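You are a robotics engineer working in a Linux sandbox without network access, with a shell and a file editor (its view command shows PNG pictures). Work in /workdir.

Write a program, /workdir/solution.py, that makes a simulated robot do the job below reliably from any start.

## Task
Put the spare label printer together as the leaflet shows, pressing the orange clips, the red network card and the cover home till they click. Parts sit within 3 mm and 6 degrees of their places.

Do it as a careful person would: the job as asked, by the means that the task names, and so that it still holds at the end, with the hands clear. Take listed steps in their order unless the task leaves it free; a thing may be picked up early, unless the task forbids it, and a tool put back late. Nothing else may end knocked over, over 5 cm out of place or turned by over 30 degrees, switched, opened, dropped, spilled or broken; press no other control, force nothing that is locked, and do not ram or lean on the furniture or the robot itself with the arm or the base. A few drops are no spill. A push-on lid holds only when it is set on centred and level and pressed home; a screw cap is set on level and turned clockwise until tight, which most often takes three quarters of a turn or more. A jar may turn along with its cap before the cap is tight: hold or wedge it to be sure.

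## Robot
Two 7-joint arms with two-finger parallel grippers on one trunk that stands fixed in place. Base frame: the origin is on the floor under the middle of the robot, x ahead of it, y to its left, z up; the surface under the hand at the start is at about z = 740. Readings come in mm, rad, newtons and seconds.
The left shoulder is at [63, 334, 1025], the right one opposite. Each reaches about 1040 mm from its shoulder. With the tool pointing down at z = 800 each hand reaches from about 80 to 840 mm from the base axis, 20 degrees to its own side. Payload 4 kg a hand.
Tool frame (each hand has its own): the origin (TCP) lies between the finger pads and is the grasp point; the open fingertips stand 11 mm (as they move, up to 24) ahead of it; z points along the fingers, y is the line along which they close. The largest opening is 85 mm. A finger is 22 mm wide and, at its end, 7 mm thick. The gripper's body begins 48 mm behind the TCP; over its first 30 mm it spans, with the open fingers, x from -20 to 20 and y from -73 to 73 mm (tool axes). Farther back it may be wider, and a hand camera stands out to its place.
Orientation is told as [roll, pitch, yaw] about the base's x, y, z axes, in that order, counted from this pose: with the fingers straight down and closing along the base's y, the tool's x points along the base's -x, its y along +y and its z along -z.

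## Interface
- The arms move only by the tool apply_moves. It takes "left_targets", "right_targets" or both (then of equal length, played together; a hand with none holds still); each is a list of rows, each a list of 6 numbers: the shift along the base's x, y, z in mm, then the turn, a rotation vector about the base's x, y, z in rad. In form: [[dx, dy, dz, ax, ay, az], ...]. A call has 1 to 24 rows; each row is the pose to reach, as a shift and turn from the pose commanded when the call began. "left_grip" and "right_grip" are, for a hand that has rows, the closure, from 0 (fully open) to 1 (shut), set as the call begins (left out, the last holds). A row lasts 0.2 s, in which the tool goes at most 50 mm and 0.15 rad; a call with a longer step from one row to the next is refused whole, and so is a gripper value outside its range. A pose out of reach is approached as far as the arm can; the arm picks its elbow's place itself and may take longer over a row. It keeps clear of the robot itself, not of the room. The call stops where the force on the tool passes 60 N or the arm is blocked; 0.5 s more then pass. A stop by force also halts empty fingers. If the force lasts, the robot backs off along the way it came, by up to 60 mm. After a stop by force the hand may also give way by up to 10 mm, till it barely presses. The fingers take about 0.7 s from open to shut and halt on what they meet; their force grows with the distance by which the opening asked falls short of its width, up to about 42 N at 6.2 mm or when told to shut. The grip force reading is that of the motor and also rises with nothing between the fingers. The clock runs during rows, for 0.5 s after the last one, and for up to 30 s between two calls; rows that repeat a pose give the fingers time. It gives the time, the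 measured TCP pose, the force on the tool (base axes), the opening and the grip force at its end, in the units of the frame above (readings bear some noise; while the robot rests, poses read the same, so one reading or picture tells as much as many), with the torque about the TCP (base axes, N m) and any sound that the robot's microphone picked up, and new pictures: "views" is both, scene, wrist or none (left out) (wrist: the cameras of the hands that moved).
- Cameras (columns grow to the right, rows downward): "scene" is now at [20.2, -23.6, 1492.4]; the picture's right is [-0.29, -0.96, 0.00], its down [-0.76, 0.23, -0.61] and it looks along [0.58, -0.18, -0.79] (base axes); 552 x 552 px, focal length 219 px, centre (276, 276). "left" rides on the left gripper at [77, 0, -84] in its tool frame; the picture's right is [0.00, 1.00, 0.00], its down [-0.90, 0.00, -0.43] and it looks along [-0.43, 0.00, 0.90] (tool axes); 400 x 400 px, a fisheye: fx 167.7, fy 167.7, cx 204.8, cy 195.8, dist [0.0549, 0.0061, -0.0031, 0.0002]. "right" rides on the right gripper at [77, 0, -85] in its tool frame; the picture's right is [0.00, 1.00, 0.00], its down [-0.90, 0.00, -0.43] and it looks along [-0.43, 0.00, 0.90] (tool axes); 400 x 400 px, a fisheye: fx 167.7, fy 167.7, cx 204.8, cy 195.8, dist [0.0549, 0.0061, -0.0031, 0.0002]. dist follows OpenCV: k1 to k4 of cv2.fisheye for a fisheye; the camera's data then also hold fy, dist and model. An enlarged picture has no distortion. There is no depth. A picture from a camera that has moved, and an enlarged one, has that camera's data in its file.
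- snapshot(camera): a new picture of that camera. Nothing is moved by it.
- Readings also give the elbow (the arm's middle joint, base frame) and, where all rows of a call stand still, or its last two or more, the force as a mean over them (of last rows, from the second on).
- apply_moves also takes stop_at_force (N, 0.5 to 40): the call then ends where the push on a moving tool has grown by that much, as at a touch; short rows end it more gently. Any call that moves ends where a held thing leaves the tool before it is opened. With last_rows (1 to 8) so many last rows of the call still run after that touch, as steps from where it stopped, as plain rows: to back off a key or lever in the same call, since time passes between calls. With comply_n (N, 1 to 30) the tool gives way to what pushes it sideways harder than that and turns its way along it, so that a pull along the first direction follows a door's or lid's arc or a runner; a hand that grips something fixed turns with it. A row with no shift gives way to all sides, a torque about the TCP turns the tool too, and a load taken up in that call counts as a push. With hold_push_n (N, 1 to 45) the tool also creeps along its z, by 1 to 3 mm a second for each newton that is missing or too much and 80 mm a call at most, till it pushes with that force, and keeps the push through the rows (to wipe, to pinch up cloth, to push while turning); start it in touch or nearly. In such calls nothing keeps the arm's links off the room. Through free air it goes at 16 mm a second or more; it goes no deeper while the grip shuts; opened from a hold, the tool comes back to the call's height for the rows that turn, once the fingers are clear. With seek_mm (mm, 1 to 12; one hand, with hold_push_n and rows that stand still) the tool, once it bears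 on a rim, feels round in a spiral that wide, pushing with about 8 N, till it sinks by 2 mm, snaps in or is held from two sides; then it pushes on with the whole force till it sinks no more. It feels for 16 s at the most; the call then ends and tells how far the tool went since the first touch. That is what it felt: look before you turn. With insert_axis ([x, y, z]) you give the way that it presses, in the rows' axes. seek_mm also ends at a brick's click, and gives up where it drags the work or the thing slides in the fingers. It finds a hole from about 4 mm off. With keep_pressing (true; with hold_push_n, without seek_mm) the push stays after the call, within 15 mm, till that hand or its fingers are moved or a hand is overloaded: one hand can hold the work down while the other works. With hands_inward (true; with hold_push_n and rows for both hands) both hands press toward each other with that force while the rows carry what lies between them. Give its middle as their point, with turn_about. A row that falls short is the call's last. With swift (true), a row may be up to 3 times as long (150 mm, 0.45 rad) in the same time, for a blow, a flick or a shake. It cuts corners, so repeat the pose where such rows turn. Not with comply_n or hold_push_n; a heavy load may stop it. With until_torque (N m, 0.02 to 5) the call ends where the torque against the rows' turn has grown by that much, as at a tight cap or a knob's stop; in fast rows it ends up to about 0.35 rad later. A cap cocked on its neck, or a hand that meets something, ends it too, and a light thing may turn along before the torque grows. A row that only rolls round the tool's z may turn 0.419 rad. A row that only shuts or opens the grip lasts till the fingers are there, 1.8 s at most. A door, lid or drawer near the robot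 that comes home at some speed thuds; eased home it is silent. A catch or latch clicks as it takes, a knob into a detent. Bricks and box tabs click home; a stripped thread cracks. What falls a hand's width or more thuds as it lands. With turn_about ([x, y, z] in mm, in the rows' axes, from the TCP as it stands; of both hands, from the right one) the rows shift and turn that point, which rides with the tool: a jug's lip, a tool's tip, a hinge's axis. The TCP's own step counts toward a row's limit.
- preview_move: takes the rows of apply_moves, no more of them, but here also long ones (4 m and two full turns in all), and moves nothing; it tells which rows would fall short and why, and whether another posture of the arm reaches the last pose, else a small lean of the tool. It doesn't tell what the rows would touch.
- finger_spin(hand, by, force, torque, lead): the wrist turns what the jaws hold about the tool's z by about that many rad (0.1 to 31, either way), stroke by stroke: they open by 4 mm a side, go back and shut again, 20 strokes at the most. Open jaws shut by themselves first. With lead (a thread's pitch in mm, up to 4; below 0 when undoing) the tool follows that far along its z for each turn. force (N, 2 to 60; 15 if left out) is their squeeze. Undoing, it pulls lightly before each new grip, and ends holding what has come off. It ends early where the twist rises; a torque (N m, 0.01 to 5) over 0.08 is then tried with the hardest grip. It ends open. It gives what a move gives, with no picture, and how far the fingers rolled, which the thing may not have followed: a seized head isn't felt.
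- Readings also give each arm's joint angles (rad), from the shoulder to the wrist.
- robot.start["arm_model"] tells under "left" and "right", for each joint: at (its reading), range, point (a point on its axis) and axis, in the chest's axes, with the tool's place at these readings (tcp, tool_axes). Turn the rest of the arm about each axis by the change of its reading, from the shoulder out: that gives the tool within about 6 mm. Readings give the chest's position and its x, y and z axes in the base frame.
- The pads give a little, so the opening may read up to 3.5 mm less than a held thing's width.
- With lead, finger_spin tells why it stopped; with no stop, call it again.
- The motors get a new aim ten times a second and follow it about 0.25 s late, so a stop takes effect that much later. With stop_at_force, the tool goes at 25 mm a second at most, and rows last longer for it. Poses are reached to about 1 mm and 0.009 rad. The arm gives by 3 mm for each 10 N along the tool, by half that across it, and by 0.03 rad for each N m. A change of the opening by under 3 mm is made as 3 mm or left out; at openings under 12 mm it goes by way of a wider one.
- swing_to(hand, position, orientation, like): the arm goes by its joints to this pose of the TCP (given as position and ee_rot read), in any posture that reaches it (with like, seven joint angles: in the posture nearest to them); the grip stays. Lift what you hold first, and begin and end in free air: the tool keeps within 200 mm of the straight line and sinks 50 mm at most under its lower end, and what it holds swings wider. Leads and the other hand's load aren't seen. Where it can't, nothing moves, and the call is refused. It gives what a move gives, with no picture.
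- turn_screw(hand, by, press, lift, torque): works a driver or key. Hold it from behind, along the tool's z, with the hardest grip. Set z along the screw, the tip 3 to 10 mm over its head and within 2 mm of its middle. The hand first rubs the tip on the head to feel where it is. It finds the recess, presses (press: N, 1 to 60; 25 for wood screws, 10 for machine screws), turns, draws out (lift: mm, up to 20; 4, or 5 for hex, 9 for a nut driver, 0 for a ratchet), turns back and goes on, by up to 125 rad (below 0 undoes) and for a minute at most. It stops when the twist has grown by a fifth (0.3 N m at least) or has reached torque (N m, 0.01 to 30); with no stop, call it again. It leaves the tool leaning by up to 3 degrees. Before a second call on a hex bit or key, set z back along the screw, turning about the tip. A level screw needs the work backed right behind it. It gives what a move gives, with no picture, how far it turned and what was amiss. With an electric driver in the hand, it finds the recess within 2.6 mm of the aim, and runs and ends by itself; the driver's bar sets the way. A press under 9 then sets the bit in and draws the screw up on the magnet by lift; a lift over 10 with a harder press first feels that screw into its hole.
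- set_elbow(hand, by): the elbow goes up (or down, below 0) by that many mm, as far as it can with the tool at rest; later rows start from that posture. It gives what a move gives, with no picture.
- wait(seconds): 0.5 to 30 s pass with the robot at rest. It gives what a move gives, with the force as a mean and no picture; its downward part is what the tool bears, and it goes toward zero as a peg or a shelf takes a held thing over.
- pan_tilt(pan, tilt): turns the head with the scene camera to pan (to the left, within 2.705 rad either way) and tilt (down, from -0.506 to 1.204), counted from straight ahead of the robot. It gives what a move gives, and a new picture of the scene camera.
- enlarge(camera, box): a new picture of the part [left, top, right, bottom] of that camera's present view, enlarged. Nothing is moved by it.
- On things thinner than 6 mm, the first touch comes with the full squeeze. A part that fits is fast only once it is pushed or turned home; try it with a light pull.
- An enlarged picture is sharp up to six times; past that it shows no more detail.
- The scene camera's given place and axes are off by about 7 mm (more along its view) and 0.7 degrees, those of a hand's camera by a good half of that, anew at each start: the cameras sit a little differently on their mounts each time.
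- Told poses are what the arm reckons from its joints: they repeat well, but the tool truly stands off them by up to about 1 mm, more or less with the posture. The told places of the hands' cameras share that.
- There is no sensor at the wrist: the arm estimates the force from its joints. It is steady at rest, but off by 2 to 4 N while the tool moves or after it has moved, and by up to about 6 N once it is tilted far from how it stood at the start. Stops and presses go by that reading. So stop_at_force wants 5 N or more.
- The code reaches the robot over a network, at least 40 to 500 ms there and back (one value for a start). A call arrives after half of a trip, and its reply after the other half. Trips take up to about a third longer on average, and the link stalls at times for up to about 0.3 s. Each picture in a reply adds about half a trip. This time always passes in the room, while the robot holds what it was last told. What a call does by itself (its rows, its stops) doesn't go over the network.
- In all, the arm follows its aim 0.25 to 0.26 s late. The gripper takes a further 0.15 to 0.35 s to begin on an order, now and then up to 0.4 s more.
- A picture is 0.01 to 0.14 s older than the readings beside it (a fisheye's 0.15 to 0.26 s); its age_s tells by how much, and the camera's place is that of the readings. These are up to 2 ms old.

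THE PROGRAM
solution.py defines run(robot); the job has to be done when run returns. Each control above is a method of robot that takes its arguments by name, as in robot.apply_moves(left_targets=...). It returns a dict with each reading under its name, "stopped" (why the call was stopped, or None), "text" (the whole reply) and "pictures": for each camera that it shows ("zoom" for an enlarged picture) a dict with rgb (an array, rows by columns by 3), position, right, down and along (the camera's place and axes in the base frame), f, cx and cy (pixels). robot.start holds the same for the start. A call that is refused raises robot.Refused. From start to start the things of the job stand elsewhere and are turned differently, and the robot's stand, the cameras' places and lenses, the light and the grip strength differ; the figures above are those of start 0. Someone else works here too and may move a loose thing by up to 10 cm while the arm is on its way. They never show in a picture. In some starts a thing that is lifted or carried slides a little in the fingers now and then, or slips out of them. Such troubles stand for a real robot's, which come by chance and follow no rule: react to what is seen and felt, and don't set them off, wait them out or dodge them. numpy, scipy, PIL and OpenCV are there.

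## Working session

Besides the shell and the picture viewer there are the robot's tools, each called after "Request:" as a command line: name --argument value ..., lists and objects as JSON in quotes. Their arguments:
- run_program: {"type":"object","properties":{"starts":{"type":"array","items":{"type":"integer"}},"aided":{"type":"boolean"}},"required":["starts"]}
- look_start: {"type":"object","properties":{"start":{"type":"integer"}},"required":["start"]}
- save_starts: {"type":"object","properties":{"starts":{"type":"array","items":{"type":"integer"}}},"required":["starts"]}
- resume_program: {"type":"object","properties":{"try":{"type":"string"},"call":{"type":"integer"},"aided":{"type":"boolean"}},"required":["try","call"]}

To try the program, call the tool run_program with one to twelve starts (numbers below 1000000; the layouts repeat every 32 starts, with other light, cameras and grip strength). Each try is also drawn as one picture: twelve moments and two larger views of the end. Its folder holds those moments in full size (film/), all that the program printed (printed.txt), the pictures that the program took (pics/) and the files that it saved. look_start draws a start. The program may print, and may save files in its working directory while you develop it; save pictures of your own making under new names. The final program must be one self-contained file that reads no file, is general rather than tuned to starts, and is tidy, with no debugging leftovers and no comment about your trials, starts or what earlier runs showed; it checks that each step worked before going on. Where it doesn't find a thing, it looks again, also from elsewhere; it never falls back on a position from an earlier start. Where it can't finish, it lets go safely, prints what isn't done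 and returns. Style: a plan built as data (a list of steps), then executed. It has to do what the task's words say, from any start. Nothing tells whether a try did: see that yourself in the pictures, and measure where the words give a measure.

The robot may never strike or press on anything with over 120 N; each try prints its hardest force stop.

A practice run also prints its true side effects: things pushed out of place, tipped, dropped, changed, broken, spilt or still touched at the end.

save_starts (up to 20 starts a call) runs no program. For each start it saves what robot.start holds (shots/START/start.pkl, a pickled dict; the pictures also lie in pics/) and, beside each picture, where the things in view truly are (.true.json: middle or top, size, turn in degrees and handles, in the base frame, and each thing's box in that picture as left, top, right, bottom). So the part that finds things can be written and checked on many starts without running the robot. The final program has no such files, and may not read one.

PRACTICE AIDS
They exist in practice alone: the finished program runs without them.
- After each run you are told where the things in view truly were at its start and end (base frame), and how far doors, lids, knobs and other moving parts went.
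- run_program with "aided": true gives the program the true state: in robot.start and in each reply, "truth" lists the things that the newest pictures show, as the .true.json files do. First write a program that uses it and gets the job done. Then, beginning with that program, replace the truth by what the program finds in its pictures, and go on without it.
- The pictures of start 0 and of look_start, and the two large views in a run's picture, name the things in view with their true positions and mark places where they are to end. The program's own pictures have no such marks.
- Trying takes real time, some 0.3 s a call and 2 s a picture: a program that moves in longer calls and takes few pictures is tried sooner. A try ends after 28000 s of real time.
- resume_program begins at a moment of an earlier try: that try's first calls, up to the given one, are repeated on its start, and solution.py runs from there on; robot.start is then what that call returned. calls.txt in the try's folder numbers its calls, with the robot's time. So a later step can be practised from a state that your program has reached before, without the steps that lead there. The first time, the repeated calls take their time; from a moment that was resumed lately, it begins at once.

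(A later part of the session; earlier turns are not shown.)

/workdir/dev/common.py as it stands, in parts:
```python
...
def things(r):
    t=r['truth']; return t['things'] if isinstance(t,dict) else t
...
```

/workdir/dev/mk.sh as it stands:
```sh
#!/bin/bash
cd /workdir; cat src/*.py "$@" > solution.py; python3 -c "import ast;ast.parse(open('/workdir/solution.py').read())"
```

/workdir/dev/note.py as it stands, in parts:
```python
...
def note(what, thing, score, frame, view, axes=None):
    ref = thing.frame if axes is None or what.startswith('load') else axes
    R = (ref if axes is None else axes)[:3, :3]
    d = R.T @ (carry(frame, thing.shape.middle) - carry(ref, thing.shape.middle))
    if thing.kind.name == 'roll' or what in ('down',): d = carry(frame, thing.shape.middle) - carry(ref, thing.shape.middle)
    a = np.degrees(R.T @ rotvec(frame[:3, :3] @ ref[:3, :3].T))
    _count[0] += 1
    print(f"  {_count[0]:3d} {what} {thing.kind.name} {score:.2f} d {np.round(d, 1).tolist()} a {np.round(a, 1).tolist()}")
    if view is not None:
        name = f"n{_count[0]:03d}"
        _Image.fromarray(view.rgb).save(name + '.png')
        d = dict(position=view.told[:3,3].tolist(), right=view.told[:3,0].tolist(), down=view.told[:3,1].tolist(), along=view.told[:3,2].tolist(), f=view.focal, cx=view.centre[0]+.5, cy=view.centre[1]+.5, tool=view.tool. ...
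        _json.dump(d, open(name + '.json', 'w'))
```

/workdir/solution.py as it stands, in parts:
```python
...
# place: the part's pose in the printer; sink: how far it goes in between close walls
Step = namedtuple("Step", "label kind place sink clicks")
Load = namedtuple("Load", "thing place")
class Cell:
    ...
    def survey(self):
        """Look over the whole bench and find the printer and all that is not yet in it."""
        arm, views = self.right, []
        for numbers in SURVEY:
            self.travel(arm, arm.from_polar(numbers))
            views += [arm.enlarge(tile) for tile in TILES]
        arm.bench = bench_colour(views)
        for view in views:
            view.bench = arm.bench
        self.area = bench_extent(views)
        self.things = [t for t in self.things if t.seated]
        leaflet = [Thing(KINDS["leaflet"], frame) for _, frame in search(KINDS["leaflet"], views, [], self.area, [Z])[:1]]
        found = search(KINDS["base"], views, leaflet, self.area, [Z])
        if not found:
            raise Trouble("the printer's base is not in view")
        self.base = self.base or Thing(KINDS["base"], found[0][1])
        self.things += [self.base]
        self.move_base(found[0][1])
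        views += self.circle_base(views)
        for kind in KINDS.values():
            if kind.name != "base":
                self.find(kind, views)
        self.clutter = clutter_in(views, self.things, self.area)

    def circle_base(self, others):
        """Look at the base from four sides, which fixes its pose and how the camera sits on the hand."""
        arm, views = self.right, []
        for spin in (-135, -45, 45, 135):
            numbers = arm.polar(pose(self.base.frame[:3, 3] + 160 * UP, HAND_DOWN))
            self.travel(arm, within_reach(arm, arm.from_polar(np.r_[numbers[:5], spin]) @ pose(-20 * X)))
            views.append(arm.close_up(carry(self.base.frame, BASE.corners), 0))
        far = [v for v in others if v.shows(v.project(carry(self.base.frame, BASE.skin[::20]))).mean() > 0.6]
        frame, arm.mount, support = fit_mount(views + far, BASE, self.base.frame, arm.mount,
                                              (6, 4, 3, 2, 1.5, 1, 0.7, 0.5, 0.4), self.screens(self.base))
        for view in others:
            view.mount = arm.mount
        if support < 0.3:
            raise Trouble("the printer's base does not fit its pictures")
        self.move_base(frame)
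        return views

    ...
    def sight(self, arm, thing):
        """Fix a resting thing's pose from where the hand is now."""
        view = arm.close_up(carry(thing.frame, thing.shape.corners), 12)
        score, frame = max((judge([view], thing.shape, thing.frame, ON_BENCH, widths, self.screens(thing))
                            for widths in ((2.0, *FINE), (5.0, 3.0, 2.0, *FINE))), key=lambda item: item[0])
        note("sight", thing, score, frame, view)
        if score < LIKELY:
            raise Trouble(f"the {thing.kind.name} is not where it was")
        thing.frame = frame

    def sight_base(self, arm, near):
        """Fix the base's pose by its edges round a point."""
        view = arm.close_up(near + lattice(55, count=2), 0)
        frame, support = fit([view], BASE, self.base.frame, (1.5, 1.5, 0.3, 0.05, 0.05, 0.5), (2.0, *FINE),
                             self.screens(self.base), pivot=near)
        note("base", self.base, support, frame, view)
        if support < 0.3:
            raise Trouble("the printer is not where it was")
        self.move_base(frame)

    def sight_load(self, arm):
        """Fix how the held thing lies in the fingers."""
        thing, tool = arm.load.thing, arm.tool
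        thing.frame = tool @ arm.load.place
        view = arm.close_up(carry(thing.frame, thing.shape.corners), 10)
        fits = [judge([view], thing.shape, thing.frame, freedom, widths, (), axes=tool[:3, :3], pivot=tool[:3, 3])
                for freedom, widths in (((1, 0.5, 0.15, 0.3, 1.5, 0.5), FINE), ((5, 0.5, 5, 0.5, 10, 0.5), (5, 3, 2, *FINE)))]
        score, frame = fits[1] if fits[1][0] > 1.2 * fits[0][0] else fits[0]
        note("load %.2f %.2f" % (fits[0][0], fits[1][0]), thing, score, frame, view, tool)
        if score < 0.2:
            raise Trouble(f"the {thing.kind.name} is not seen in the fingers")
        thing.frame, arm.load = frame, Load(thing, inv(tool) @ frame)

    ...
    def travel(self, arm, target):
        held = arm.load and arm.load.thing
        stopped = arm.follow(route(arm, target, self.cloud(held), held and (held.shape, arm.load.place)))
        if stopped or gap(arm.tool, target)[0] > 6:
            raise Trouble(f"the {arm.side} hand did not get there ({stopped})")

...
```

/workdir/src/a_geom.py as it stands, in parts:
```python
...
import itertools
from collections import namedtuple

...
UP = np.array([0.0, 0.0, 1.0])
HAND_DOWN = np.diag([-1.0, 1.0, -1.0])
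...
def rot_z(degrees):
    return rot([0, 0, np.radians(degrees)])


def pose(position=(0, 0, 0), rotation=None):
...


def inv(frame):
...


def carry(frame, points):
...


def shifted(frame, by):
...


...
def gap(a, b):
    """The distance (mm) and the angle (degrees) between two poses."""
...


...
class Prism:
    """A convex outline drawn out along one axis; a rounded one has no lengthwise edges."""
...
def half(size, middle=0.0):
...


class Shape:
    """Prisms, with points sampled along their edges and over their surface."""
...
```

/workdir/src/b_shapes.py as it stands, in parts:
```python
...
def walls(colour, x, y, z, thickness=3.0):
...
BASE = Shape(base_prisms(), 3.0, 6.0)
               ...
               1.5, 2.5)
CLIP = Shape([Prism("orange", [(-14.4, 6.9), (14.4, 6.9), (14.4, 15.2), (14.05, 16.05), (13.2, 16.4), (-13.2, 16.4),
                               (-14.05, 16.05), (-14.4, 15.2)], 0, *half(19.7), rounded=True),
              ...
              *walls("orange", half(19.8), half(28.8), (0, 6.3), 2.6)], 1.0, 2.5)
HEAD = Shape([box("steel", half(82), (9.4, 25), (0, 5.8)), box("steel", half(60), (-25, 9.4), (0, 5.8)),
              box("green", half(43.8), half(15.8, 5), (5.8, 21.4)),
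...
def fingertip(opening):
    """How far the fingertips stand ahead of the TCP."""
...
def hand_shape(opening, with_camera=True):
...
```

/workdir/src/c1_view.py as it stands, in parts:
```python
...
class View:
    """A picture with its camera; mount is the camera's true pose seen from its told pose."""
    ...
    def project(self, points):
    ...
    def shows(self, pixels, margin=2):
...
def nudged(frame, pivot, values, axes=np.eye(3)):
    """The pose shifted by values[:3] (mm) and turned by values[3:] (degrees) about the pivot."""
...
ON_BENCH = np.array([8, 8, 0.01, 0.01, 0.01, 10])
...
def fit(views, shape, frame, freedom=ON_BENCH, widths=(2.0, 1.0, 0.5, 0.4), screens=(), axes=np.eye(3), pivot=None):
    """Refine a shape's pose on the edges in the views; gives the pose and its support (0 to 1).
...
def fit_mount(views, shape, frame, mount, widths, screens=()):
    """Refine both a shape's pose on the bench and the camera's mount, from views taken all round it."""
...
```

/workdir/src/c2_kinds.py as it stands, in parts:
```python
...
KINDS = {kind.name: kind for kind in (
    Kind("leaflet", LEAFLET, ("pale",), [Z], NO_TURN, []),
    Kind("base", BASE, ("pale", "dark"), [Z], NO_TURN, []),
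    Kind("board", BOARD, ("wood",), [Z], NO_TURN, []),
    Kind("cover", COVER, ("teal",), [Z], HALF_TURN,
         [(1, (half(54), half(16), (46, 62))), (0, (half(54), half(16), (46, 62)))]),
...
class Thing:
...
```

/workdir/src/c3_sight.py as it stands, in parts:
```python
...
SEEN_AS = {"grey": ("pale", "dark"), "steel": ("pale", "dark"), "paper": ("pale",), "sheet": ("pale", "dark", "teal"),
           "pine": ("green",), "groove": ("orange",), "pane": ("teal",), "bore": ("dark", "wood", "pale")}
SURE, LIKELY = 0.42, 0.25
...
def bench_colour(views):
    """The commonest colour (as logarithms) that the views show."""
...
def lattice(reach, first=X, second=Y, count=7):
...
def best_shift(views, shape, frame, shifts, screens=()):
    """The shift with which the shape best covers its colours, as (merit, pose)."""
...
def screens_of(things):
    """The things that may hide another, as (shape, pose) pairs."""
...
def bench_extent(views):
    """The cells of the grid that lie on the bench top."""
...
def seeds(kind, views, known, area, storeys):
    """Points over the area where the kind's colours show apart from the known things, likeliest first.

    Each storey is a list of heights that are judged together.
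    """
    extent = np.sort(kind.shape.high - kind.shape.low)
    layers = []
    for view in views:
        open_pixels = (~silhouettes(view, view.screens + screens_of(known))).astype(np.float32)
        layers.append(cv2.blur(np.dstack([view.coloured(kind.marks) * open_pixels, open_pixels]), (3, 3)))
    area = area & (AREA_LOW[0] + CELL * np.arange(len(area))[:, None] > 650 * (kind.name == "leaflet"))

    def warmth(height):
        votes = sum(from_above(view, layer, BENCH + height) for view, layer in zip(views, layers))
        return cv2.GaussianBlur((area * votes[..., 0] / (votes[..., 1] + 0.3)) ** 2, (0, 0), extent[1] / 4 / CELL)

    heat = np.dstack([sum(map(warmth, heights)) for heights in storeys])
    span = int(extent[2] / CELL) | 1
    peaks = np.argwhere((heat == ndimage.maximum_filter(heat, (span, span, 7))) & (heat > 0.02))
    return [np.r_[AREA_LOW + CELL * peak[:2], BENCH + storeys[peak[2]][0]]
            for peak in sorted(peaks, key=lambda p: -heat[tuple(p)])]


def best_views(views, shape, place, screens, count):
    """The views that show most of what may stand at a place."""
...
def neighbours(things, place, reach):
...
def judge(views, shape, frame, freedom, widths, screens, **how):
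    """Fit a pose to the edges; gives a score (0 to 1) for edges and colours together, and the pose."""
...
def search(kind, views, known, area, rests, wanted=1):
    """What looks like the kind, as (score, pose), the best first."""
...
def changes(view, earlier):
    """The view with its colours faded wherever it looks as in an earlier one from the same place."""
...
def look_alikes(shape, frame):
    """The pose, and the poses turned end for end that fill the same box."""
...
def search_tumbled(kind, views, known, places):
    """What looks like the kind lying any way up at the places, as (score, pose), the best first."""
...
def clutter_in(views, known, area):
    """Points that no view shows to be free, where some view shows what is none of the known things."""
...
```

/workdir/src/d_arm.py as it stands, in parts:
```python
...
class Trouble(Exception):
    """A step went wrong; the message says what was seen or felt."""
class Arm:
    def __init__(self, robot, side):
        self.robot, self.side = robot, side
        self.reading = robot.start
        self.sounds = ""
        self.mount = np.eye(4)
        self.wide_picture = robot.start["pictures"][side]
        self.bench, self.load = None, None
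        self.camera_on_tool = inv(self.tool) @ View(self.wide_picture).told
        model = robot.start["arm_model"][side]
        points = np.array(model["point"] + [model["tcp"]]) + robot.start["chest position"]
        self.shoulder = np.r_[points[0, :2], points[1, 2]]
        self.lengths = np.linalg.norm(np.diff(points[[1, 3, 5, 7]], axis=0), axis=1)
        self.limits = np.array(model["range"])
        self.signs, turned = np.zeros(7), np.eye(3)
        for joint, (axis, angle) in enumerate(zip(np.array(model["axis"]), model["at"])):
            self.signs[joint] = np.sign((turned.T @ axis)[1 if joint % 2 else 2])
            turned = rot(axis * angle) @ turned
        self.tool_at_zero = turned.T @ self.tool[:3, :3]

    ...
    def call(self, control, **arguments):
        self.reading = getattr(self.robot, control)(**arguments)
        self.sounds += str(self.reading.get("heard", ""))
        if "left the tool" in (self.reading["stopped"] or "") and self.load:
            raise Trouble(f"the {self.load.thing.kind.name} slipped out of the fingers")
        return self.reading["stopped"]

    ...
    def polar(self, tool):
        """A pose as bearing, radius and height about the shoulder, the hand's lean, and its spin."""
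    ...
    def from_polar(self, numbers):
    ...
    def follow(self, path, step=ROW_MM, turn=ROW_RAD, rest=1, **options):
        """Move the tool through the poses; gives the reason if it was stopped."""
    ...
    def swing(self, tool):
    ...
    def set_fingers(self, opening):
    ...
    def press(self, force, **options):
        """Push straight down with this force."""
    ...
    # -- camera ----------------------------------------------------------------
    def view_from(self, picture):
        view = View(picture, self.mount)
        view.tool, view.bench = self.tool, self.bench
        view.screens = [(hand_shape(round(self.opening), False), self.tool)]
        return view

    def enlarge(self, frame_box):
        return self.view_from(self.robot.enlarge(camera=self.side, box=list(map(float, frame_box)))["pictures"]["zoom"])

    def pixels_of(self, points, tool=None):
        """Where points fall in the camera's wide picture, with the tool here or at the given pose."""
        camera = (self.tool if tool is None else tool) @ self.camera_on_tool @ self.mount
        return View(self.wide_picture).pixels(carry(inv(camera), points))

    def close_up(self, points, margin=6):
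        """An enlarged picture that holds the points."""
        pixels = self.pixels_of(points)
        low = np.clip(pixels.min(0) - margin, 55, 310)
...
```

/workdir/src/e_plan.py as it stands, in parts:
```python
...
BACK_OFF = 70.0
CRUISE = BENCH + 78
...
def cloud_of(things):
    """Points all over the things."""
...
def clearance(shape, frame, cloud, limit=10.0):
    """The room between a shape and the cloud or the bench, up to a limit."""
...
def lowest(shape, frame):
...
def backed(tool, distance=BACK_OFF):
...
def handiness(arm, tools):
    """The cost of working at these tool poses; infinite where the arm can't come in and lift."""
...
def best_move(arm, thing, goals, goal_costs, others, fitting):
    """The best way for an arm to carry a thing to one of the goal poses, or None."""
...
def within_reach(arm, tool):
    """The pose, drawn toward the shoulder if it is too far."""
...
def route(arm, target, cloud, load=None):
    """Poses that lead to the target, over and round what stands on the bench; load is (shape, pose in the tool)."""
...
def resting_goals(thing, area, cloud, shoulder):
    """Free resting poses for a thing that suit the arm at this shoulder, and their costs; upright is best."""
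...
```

```bash
cd /workdir; export OMP_NUM_THREADS=1 OPENBLAS_NUM_THREADS=1; python3 - <<'E'
p='src/b_shapes.py'; s=open(p).read()
a=s.index('CLIP = Shape'); b=s.index('HEAD = Shape')
s=s[:a]+'''CLIP = Shape([Prism("orange", [(-14.4, 6.6), (14.4, 6.6), (14.4, 15.2), (14.05, 16.05), (13.2, 16.4), (-13.2, 16.4),
                               (-14.05, 16.05), (-14.4, 15.2)], 0, *half(19.8), rounded=True),
              *walls("skirt", half(19.8), half(28.8), (0, 6.6), 2.6)], 1.0, 2.5)
'''+s[b:]
open(p,'w').write(s)
p='src/c3_sight.py'; s=open(p).read()
s=s.replace('"groove": ("orange",)','"skirt": ("orange",)')
open(p,'w').write(s)
p='src/d_arm.py'; s=open(p).read()
a=s.index('    def view_from'); b=s.index('    def pixels_of')
s=s[:a]+'''    def enlarge(self, frame_box):
        """An enlarged picture, taken at rest; the camera's place is reckoned from the tool's."""
        if self.moved:
            self.call("wait", seconds=0.5)
        view = View(self.robot.enlarge(camera=self.side, box=list(map(float, frame_box)))["pictures"]["zoom"], self.mount)
        view.told[:3, 3] = carry(self.tool, self.camera_on_tool[:3, 3])
        view.tool, view.bench = self.tool, self.bench
        view.screens = [(hand_shape(round(self.opening), False), self.tool)]
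        return view

'''+s[b:]
s=s.replace('''        self.reading = getattr(self.robot, control)(**arguments)
''','''        self.reading, self.moved = getattr(self.robot, control)(**arguments), control != "wait"
''').replace('''        self.sounds = ""
''','''        self.sounds, self.moved = "", False
''')
open(p,'w').write(s)
E
cat > src/f_cell.py <<'E'
# ---------------------------------------------------------------------------
# The bench: what stands where, as seen by the right hand's camera
# ---------------------------------------------------------------------------
# Poses about the shoulder (see Arm.polar), and the parts of the picture that are enlarged at each
SURVEY = ([(bearing, 315, 1035, 0, 0, 0) for bearing in (-45, -10, 25, 60)]
          + [(bearing, 495, 1035, 0, 0, 0) for bearing in (51, 28, 5, -18, -41)]
          + [(bearing, 595, 1020, 0, -0.42, 0) for bearing in (-32, -8, 14, 29, 44)])
TILES = ((80, 75, 220, 215), (190, 75, 330, 215))
PARKED = {"left": (10, 380, 1050, 0, 0, 0), "right": (-35, 380, 1050, 0, 0, 0)}
FINE = (1.0, 0.5, 0.4, 0.4)
COARSE = (5.0, 3.0, 2.0, *FINE)

# place: the part's pose in the printer; sink: how far it goes in between close walls
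Step = namedtuple("Step", "label kind place sink clicks")
# place: the part's pose in the tool's frame
Load = namedtuple("Load", "thing place width")


def best_of(fits):
    return max(fits, key=lambda item: item[0])


def misfit(kind, a, b):
    """The distance (mm) and angle (degrees) between two poses of a part, its symmetry aside."""
    distance = np.linalg.norm(carry(a, kind.shape.middle) - carry(b, kind.shape.middle))
    if kind.name in ("roller", "roll"):
        along = a[:3, 0] @ b[:3, 0]
        return distance, np.degrees(np.arccos(min(abs(along) if kind.name == "roll" else along, 1)))
    return distance, min(gap(a @ pose(rotation=turn), b)[1] for turn in kind.turns)


class Bench:
    def __init__(self, arm, counts):
        self.arm, self.counts = arm, counts
        self.things, self.clutter, self.area = [], np.zeros((0, 3)), None
        self.base, self.round_views = None, []

    def cloud(self, without=None):
        return np.vstack([self.clutter, cloud_of([t for t in self.things if t is not without])])

    def screens(self, thing):
        return screens_of([t for t in neighbours(self.things, thing.middle, thing.shape.radius + 70) if t is not thing])

    def loose(self, name):
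        return [t for t in self.things if t.kind.name == name and not t.seated]

    def move_base(self, frame):
        change = frame @ inv(self.base.frame)
        for thing in self.things:
            if thing.seated or thing is self.base:
                thing.frame = change @ thing.frame

    def travel(self, arm, target):
        held = arm.load and arm.load.thing
        stopped = arm.follow(route(arm, target, self.cloud(held), held and (held.shape, arm.load.place)))
        if stopped or gap(arm.tool, target)[0] > 6:
            raise Trouble(f"the {arm.side} hand did not get there ({stopped})")

    # -- looking over everything -------------------------------------------------
    def survey(self, doubted=None):
        """Look over the whole bench; parts of the doubted kind are searched for afresh, in every attitude."""
        arm, views, earlier = self.arm, [], self.round_views
        for numbers in SURVEY:
            self.travel(arm, arm.from_polar(numbers))
            views += [arm.enlarge(tile) for tile in TILES]
        arm.bench = bench_colour(views)
        for view in views:
            view.bench = arm.bench
        self.area = bench_extent(views)
        self.find_base(views)
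        self.calibrate(views)
        fresh = [changes(view, before) for view, before in zip(self.round_views, earlier)]
        views += self.round_views
        for thing in [t for t in self.things if not t.seated and t is not self.base]:
            if thing.kind.name == doubted or not self.confirm(thing, views):
                self.things.remove(thing)
        for kind in KINDS.values():
            self.find(kind, views, fresh, kind.name == doubted)
        self.clutter = clutter_in(views, self.things, self.area)

    def confirm(self, thing, views):
        """Tells whether a thing is still about where it was, and fixes its pose if so."""
        screens = self.screens(thing)
        chosen = best_views(views, thing.shape, thing.middle, screens, 4)
        score, frame = judge(chosen, thing.shape, thing.frame, ON_BENCH, COARSE, screens) if chosen else (0, None)
        if score > 0.35:
            thing.frame = frame
        return score > 0.35

    def find_base(self, views):
        if self.base and self.confirm(Thing(self.base.kind, self.base.frame), views, self.screens(self.base)):
            return
        leaflet = [Thing(KINDS["leaflet"], f) for _, f in search(KINDS["leaflet"], views, [], self.area, [Z])[:1]]
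        found = search(KINDS["base"], views, leaflet, self.area, [Z])
        if not found:
            raise Trouble("the printer's base is not in view")
        if not self.base:
            self.base = Thing(KINDS["base"], found[0][1])
            self.things.append(self.base)
        self.move_base(found[0][1])

    def look_round(self):
        """Pictures of the base from four sides."""
        arm, views = self.arm, []
        numbers = arm.polar(pose(self.base.frame[:3, 3] + 180 * UP, HAND_DOWN))
        for spin in (-135, -45, 45, 135):
            self.travel(arm, within_reach(arm, arm.from_polar(np.r_[numbers[:5], spin]) @ pose(-25 * X)))
            views.append(arm.close_up(carry(self.base.frame, BASE.corners), 4))
        self.round_views = views
        return views

    def calibrate(self, others):
        """Fix both the base's pose and how the camera sits on the hand."""
        seeing = [v for v in others if v.shows(v.project(carry(self.base.frame, BASE.skin[::20]))).mean() > 0.6]
        frame, mount, support = fit_mount(self.look_round() + seeing, BASE, self.base.frame, self.arm.mount,
                                          (6, 4, 3, 2, 1.5, 1, 0.7, 0.5, 0.4), self.screens(self.base))
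        note("calibrate", self.base, support, frame, None)
        if support < 0.4:
            raise Trouble("the printer's base does not fit its pictures")
        self.arm.mount = mount
        for view in others:
            view.mount = mount
        self.move_base(frame)

    def find(self, kind, views, fresh, doubted):
        """Add what is missing of a kind: first as it is set out, then on any side, then lying anyhow."""
        wanted = self.counts.get(kind.name, 1) - sum(thing.kind is kind for thing in self.things)
        enough, found = SURE if doubted else 0.3, []
        ways = [lambda: search(kind, views, self.things, self.area, kind.rests[:1], wanted)]
        if kind.grips:
            storeys = [[height] for height in range(6, 100, 6)]
            ways += [lambda: search(kind, views, self.things, self.area, kind.rests, wanted),
                     lambda: search_tumbled(kind, fresh, self.things, seeds(kind, fresh, [], self.area, storeys)[:3]),
                     lambda: search_tumbled(kind, views, self.things,
                                            seeds(kind, views, self.things, self.area, storeys)[:4])]
        for way in ways:
            if sum(score > enough for score, _ in found) < wanted:
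                found = distinct(kind, found + way())
                note("find %s %s" % (kind.name, [round(float(s), 2) for s, _ in found]), None, 0, None, None)
        self.things += [Thing(kind, frame) for score, frame in found[:wanted] if score > LIKELY]

    # -- close looks -------------------------------------------------------------
    def sight(self, thing):
        """Fix a resting thing's pose from where the hand is now."""
        view, screens = self.arm.close_up(carry(thing.frame, thing.shape.corners), 12), self.screens(thing)
        first, *flipped = look_alikes(thing.shape, thing.frame)
        score, frame = best_of(judge([view], thing.shape, first, ON_BENCH, w, screens) for w in (FINE, COARSE))
        other = best_of(judge([view], thing.shape, f, ON_BENCH, COARSE, screens) for f in flipped)
        if other[0] > 1.2 * score and misfit(thing.kind, other[1], frame)[1] > 90:
            score, frame = other
        note("sight", thing, score, frame, view)
        if score < 0.35:
            raise Trouble(f"the {thing.kind.name} is not where it was")
        thing.frame = frame

    def sight_base(self, near):
        """Fix the base's pose by its edges round a point."""
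        view = self.arm.close_up(near + lattice(60, count=2), 0)
        frame, support = fit([view], BASE, self.base.frame, (1.5, 1.5, 0.3, 0.05, 0.05, 0.3), (2.0, *FINE),
                             self.screens(self.base), pivot=near)
        note("base", self.base, support, frame, view)
        if support < 0.4:
            raise Trouble("the printer is not where it was")
        self.move_base(frame)

    def sight_load(self):
        """Fix how the held thing lies in the fingers."""
        arm = self.arm
        thing, place, _ = arm.load
        view = arm.close_up(carry(arm.tool @ place, thing.shape.corners), 12)
        tool = view.tool
        thing.frame = tool @ place
        in_hand = functools.partial(judge, [view], thing.shape, screens=(), axes=tool[:3, :3], pivot=tool[:3, 3])
        kept = best_of(in_hand(thing.frame, (1, 0.5, 0.1, 0.2, 0.7, 0.5), w) for w in (FINE, (2.0, *FINE)))
        slid = best_of(in_hand(thing.frame, (5, 0.5, 5, 0.3, 8, 0.5), w) for w in (FINE, (2.0, *FINE), COARSE))
        if slid[0] < 0.45:
            turned = [nudged(thing.frame, tool[:3, 3], np.r_[0, 0, 0, 0, angle, 0], tool[:3, :3])
                      for angle in range(-60, 61, 10)]
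            slid = best_of([slid] + [
                in_hand(best_shift([view], thing.shape, f, lattice(15, tool[:3, 0], tool[:3, 2], 9))[1],
                        (5, 0.5, 5, 0.3, 8, 0.5), COARSE) for f in turned])
        score, frame = slid if slid[0] > 1.15 * kept[0] else kept
        note("load %.2f %.2f" % (kept[0], slid[0]), thing, score, frame, view, tool)
        if score < 0.3:
            raise Trouble(f"the {thing.kind.name} is not seen in the fingers")
        thing.frame, arm.load = frame, arm.load._replace(place=inv(tool) @ frame)

    def inspect(self, thing, place):
        """Look at a part in the printer from four sides; tells whether it sits in its place."""
        views = self.look_round()
        frame, support = fit(views, BASE, self.base.frame, (3, 3, 0.3, 0.05, 0.05, 2), (3.0, 2.0, *FINE),
                             self.screens(self.base))
        note("round", self.base, support, frame, None)
        if support < 0.4:
            raise Trouble("the printer is not where it was")
        self.move_base(frame)
        thing.frame = home = self.base.frame @ place
        score, frame = best_of(judge(views, thing.shape, home, (2, 2, 4, 4, 4, 3), widths, self.screens(thing))
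                               for widths in (FINE, COARSE))
        note("check", thing, score, frame, views[0], home)
        if score < 0.3:
            raise Trouble(f"the {thing.kind.name} is not seen in its place")
        distance, angle = misfit(thing.kind, frame, home)
        if distance > 2.2 or angle > 4.5:
            thing.frame = frame
        return thing.frame is home


E
cat > src/g_work.py <<'E'
# ---------------------------------------------------------------------------
# The handling
# ---------------------------------------------------------------------------
TOUCH = 7.0
ATTEMPTS = 12


class Fitter:
    def __init__(self, robot, plan):
        self.right, self.left = Arm(robot, "right"), Arm(robot, "left")
        self.bench = Bench(self.right, Counter(step.kind for step in plan))
        self.refused = robot.Refused
        self.stale, self.doubted = True, None

    # -- small moves -------------------------------------------------------------
    @staticmethod
    def creep(arm, target, step=3.0, force=TOUCH):
        """A short straight move that ends at a touch; tells whether it did."""
        return arm.follow([target], step, 0.03, stop_at_force=force) is not None

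    @staticmethod
    def align(arm, target):
        for _ in range(3):
            if max(gap(arm.tool, target)) > 0.15:
                arm.follow([target], 4, 0.03, 3)

    def park(self, arm):
        target = arm.from_polar(PARKED[arm.side])
        if gap(arm.tool, target)[0] > 20:
            self.bench.travel(arm, target)

    def check_load(self, arm):
        """See that the thing is still held, and where the camera allows it, how."""
        if arm.opening < arm.load.width - 3:
            raise Trouble(f"the {arm.load.thing.kind.name} is no longer in the fingers")
        if arm is self.bench.arm:
            self.bench.sight_load()

    # -- taking and leaving --------------------------------------------------------
    def pick(self, thing, move):
        """Take the thing up; gives False, with the hand clear, if it lies otherwise than was planned for."""
        arm, planned = move.arm, thing.frame
        self.bench.travel(arm, backed(planned @ move.tool))
        arm.set_fingers(move.openings[0])
        for distance in (BACK_OFF, 25):
            if self.creep(arm, backed(thing.frame @ move.tool, distance), 5):
                raise Trouble(f"the fingers met something above the {thing.kind.name}")
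            if arm is self.bench.arm:
                self.bench.sight(thing)
            if max(gap(thing.frame @ move.tool, planned @ move.tool)) > 5:
                arm.follow([backed(arm.tool, BACK_OFF - distance)], 10)
                return False
        grasp = thing.frame @ move.tool
        self.align(arm, backed(grasp, 25))
        if self.creep(arm, grasp) and gap(arm.tool, grasp)[0] > 2:
            raise Trouble(f"the fingers met something beside the {thing.kind.name}")
        place = inv(arm.tool) @ thing.frame
        place[1, 3] = inv(move.tool)[1, 3]
        arm.set_fingers(0)
        if abs(arm.opening - move.width + 0.5) > 3:
            message = f"the fingers shut to {arm.opening:.0f} mm on the {thing.kind.name}"
            arm.set_fingers(move.openings[0])
            raise Trouble(message)
        arm.load = Load(thing, place, arm.opening)
        if self.creep(arm, shifted(arm.tool, 20 * UP), 5, 15):
            self.let_go(arm, move.openings[0])
            raise Trouble(f"the {thing.kind.name} is caught")
        arm.follow([shifted(arm.tool, 30 * UP)], 15)
        self.check_load(arm)
        return True

    @staticmethod
    def let_go(arm, opening):
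        arm.load.thing.frame, arm.load = arm.tool @ arm.load.place, None
        arm.set_fingers(opening)
        arm.follow([backed(arm.tool, 24)], 4, rest=0)
        arm.follow([backed(arm.tool, BACK_OFF - 24)], 20)

    def set_down(self, arm, goal, opening, look=True):
        thing = arm.load.thing
        self.bench.travel(arm, shifted(goal, 40 * UP) @ inv(arm.load.place))
        if look:
            self.check_load(arm)
            self.align(arm, shifted(goal, 40 * UP) @ inv(arm.load.place))
        if not self.creep(arm, shifted(goal, 8 * UP) @ inv(arm.load.place), 4):
            self.creep(arm, shifted(goal, -6 * UP) @ inv(arm.load.place), 1.0)
        note("down", thing, 0, arm.tool @ arm.load.place, None, goal)
        self.let_go(arm, opening)
        thing.frame = goal

    def stow(self, arm):
        """Put what the hand holds down on a free place, as it is held."""
        thing, place, width = arm.load
        goals, costs = resting_goals(thing, self.bench.area, self.bench.cloud(thing), self.right.shoulder)
        tools = goals @ inv(place)
        best = np.argmin(costs + handiness(arm, tools) + 20 * (1 + tools[:, 2, 2]) ** 2)
        self.set_down(arm, goals[best], width + 10, look=False)

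    def recover(self):
        """After a mishap: empty the hands safely and get them clear."""
        for arm in (self.right, self.left):
            arm.call("wait", seconds=1.0)
            if arm.load and arm.opening < arm.load.width - 3:
                arm.load = None
            if arm.load:
                self.stow(arm)
            elif arm.tool[2, 3] < CRUISE + 20:
                self.creep(arm, backed(arm.tool, 40), 5, 15)
        self.park(self.left)

    # -- fitting -------------------------------------------------------------------
    def insert(self, step, move):
        """Lower the held part into its place and let go of it; gives its pose in the printer."""
        arm, bench = self.right, self.bench
        thing, place = arm.load.thing, inv(bench.base.frame) @ move.goal

        def above(height):
            return shifted(bench.base.frame @ place, height * UP) @ inv(arm.load.place)

        def aim(height):
            self.check_load(arm)
            bench.sight_base(carry(bench.base.frame, place[:3, 3]))
            room = clearance(hand_shape(move.openings[1]), above(0), bench.cloud(thing))
            if room < 0.2 or gap(above(0), move.goal @ move.tool)[1] > 20:
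                raise Trouble(f"the {thing.kind.name} has shifted too far in the fingers")
            self.align(arm, above(height))

        def is_down():
            return (arm.tool - above(0))[2, 3] < np.clip(step.sink / 2, 2, 3.5)

        high = max(CRUISE + 8 - lowest(thing.shape, move.goal), step.sink + 20)
        bench.travel(arm, above(high))
        aim(high)
        for attempt in range(3):
            if self.creep(arm, above(step.sink + 5), 5, 12 if attempt else TOUCH):
                raise Trouble(f"the {thing.kind.name} met something on its way in")
            aim(step.sink + 5)
            self.creep(arm, above(-4), 1.5)
            note("in", thing, 0, arm.tool @ arm.load.place, None, bench.base.frame @ place)
            if attempt and not is_down():
                arm.press(12, seek_mm=3)
                note("seek " + arm.reading["text"][-200:], thing, 0, arm.tool @ arm.load.place, None, bench.base.frame @ place)
            if is_down():
                break
        else:
            raise Trouble(f"the {thing.kind.name} does not go in")
        for force in (30, 42) * step.clicks:
            if not self.clicked():
                arm.press(force)
                note("pressed " + arm.sounds, thing, 0, arm.tool @ arm.load.place, None, bench.base.frame @ place)
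        self.let_go(arm, move.openings[1])
        return place

    def clicked(self):
        return "snap" in self.right.sounds or "click" in self.right.sounds

    def press_home(self, thing):
        """Press on the top of a part with the shut fingers."""
        arm = self.right
        top = carry(thing.frame, [0, 0, thing.shape.high[2]])
        numbers = arm.polar(pose(top + fingertip(0) * UP, HAND_DOWN))
        tool = arm.from_polar(np.r_[numbers[:5], 0])
        self.bench.travel(arm, backed(tool, 30))
        arm.set_fingers(0)
        self.creep(arm, backed(tool, -4), 1.5)
        arm.press(40)
        arm.follow([backed(tool, 30)], 6)

    def finish(self, step, thing, place):
        """Tells whether the part sits in its place, and has clicked there if it should."""
        if not self.bench.inspect(thing, place):
            return False
        if step.clicks and not self.clicked():
            self.press_home(thing)
            return self.clicked() and self.bench.inspect(thing, place)
        return True

    def choose(self, step):
        """The best next move for a step: straight into the printer, or else to a handier place."""
        bench, loose = self.bench, self.bench.loose(step.kind)
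        if not loose:
            raise Trouble(f"no {step.kind} is in view")
        loose.sort(key=lambda thing: np.linalg.norm(thing.middle - carry(bench.base.frame, step.place[:3, 3])))
        for thing in loose:
            goals = np.array([bench.base.frame @ step.place @ pose(rotation=turn) for turn in thing.kind.turns])
            move = best_move(self.right, thing, goals, np.zeros(len(goals)), bench.cloud(thing), True)
            if move:
                return thing, move, True
        for arm, thing in itertools.product((self.right, self.left), loose):
            cloud = bench.cloud(thing)
            move = best_move(arm, thing, *resting_goals(thing, bench.area, cloud, self.right.shoulder), cloud, False)
            if move:
                return thing, move, False
        raise Trouble(f"the {step.kind} can't be taken where it lies")

    def advance(self, step):
        """One move toward the end of a step; tells whether the step is done."""
        home = self.bench.base.frame @ step.place
        for thing in self.bench.loose(step.kind):
            if max(misfit(thing.kind, thing.frame, home)) < 2 and self.finish(step, thing, step.place):
                thing.seated = True
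                return True
        thing, move, fitting = self.choose(step)
        print(step.label, "direct" if fitting else "via", move.arm.side, round(move.cost, 1), move.width, move.openings)
        if move.arm is self.left:
            self.park(self.right)
        if self.pick(thing, move):
            if fitting:
                thing.seated = self.finish(step, thing, self.insert(step, move))
            else:
                self.set_down(move.arm, move.goal, move.openings[1])
        self.park(self.left)
        return thing.seated

    def perform(self, step):
        """Work at a step until it is seen to be done; tells whether it is."""
        self.right.sounds, troubled = "", False
        for _ in range(ATTEMPTS):
            try:
                if troubled:
                    self.recover()
                if troubled or not self.bench.base:
                    self.bench.survey(step.kind if troubled else None)
                troubled = False
                if self.advance(step):
                    return True
            except (Trouble, self.refused) as trouble:
                print(f"{step.label}: {trouble}")
                troubled = True
        return False


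PLAN = [Step("platen roller", "roller", pose((0, -54.1, 31.5)), 16, False),
        Step("left clip", "clip", pose((-46, -54.1, 40.7)), 4, True),
        Step("right clip", "clip", pose((46, -54.1, 40.7)), 4, True),
        Step("print head", "head", pose((0, -37.07, 40)), 15, False),
        Step("peel bar", "bar", pose((0, -92, 12)), 30, False),
        Step("label roll", "roll", pose((0, 50, 51.7)), 10, False),
        Step("left guide", "guide", pose((-36.5, 50, 12), rot_z(180)), 8.2, False),
        Step("right guide", "guide", pose((36.5, 50, 12)), 8.2, False),
        Step("network card", "card", pose((-62, 50, 12)), 17.2, True),
        Step("battery", "battery", pose((62, 50, 12)), 23.2, False),
        Step("cover", "cover", pose((0, 12.5, 43)), 7.4, True)]


def run(robot):
    fitter = Fitter(robot, PLAN)
    fitter.left.swing(fitter.left.from_polar(PARKED["left"]))
    fitter.right.swing(fitter.right.from_polar(SURVEY[0]))
    for index, step in enumerate(PLAN):
        if not fitter.perform(step):
            print("Not done:", ", ".join(step.label for step in PLAN[index:]))
            break
    else:
        print("The printer is put together.")
    fitter.recover()
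    fitter.park(fitter.right)
E
python3 - <<'E'
p='/workdir/src/a_geom.py'; s=open(p).read()
s=s.replace("from collections import namedtuple","from collections import Counter, namedtuple"); open(p,'w').write(s)
p='/workdir/src/f_cell.py'; s=open(p).read()
s=s.replace('''        if self.base and self.confirm(Thing(self.base.kind, self.base.frame), views, self.screens(self.base)):
            return
''','''        if self.base and self.confirm(self.base, views):
            return
''').replace('''        if score > 0.35:
            thing.frame = frame
        return score > 0.35
''','''        if score > 0.35 and thing is not self.base:
            thing.frame = frame
        return score > 0.35
''').replace('''class Bench:''','''def distinct(kind, found):
    """The finds, the best first, without those that lie in a better one."""
    kept = []
    for score, frame in sorted(found, key=lambda item: -item[0]):
        if all(misfit(kind, frame, other)[0] > 15 for _, other in kept):
            kept.append((score, frame))
    return kept


class Bench:''')
open(p,'w').write(s)
p='/workdir/src/c3_sight.py'; s=open(p).read()
s=s.replace('''    extent = np.sort(kind.shape.high - kind.shape.low)
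    layers = []
''','''    if not views:
        return []
    extent = np.sort(kind.shape.high - kind.shape.low)
    layers = []
''')
open(p,'w').write(s)
p='/workdir/dev/note.py'; s=open(p).read()
s=s.replace("    ref = thing.frame","    if thing is None: return print('     ', what)\n    ref = thing.frame")
open(p,'w').write(s)
E
cat >> dev/note.py <<'E'


_survey0 = Bench.survey
_surveys = [0]
def _survey(self, doubted=None):
    grabbed, earlier, before = [], self.round_views, [(t.kind.name, t.frame, t.seated) for t in self.things]
    enlarge = self.arm.enlarge
    self.arm.enlarge = lambda b: (grabbed.append(enlarge(b)), grabbed[-1])[1]
    try:
        _survey0(self, doubted)
    finally:
        del self.arm.enlarge
        pack = lambda v: dict(rgb=v.rgb, told=v.told, mount=v.mount, f=v.focal, centre=v.centre, tool=v.tool, bench=v.bench, opening=float(2*v.screens[0][0].prisms[-5].corners[:,1].min()))
        if doubted:
            _pickle.dump(dict(views=[pack(v) for v in grabbed], earlier=[pack(v) for v in earlier], before=before, doubted=doubted, things=[(t.kind.name, t.frame, t.seated) for t in self.things]), open(f'survey{_surveys[0]}.pkl', 'wb'))
        _surveys[0] += 1
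        print('      survey:', [(t.kind.name, np.round(t.middle).astype(int).tolist(), np.round(t.frame[2, :3], 2).tolist()) for t in self.things if t.kind.name == doubted], len(self.things), len(self.clutter))
Bench.survey = _survey
_run0 = run
def run(robot):
    import builtins, time
    lines, show = [], builtins.print
    t0 = time.time()
    with open('log.txt', 'w') as log:
        def tee(*a):
            text = ' '.join(map(str, a))
            log.write(text + '\n'); log.flush()
            if not text.startswith('  ') and ' direct ' not in text and ' via ' not in text: lines.append(text[:130])
        builtins.print = tee
        try:
            _run0(robot)
        finally:
            builtins.print = show
            print('\n'.join(lines[-8:]), f'[{time.time() - t0:.0f} s real]')
E
dev/mk.sh dev/note.py
```

```text
(no output)
```

Request:
run_program --starts '[1]'

```text
start 1: the program ran to its end; ended at 2115 s after 1350 calls; force stops 0; side effects: none; picture: runs/016_start1/film.png
truly, at the start (base frame, mm): spare printer base middle [654.0, -310.0, 767.0], turned -104.0 degrees; platen roller middle [566.0, -99.0, 757.0], turned 6.0 degrees; print head middle [392.0, -341.0, 751.0], turned -39.0 degrees; peel bar middle [467.0, 26.0, 754.0], turned -89.0 degrees; narrow label roll middle [741.0, -85.0, 777.0], turned 6.0 degrees; roll guide middle [647.0, 89.0, 767.0], turned -128.0 degrees; roll guide middle [409.0, -61.0, 767.0], turned -138.0 degrees; battery pack middle [489.0, -542.0, 768.0], turned -132.0 degrees; bearing clip middle [497.0, -332.0, 748.0], turned -178.0 degrees; bearing clip middle [614.0, -454.0, 748.0], turned 16.0 degrees; network card middle [457.0, 118.0, 746.0], turned -134.0 degrees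; spare printer cover middle [704.0, -659.0, 771.0], turned 96.0 degrees; thumb nut middle [515.0, 178.0, 748.0], turned 90.0 degrees; thumb nut middle [573.0, 178.0, 748.0], turned 90.0 degrees; thumb nut middle [515.0, 238.0, 748.0], turned 90.0 degrees
truly, at the end (base frame, mm): spare printer base middle [654.0, -310.0, 767.0], turned -104.0 degrees; platen roller middle [602.0, -295.0, 772.0], turned -14.0 degrees; print head middle [619.0, -301.0, 791.0], turned -103.0 degrees; peel bar middle [565.0, -289.0, 766.0], turned 76.0 degrees; narrow label roll middle [695.0, -354.0, 797.0], turned 92.0 degrees; roll guide middle [413.0, -670.0, 767.0], turned 0.0 degrees; roll guide middle [400.0, -24.0, 744.0], turned -60.0 degrees; battery pack middle [489.0, -542.0, 768.0], turned -132.0 degrees; bearing clip middle [613.0, -253.0, 789.0], turned -104.0 degrees; bearing clip middle [591.0, -342.0, 789.0], turned 76.0 degrees; network card middle [457.0, 118.0, 746.0], turned -134.0 degrees; spare printer cover middle [704.0, -659.0, 771.0], turned 96.0 degrees; thumb nut middle [515.0, 238.0, 748.0], turned 90.0 degrees; guide rail middle [640.0, 355.0, 756.0], turned 0.0 degrees; thumb nut middle [573.0, 238.0, 748.0], turned 90.0 degrees; guide rail middle [640.0, 303.0, 756.0], turned 0.0 degrees
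left guide: the printer's base does not fit its pictures
left guide: the printer's base does not fit its pictures
left guide: the printer's base does not fit its pictures
left guide: the printer's base does not fit its pictures
left guide: the printer's base does not fit its pictures
left guide: the printer's base does not fit its pictures
left guide: the printer's base does not fit its pictures
Not done: left guide, right guide, network card, battery, cover [767 s real]
```

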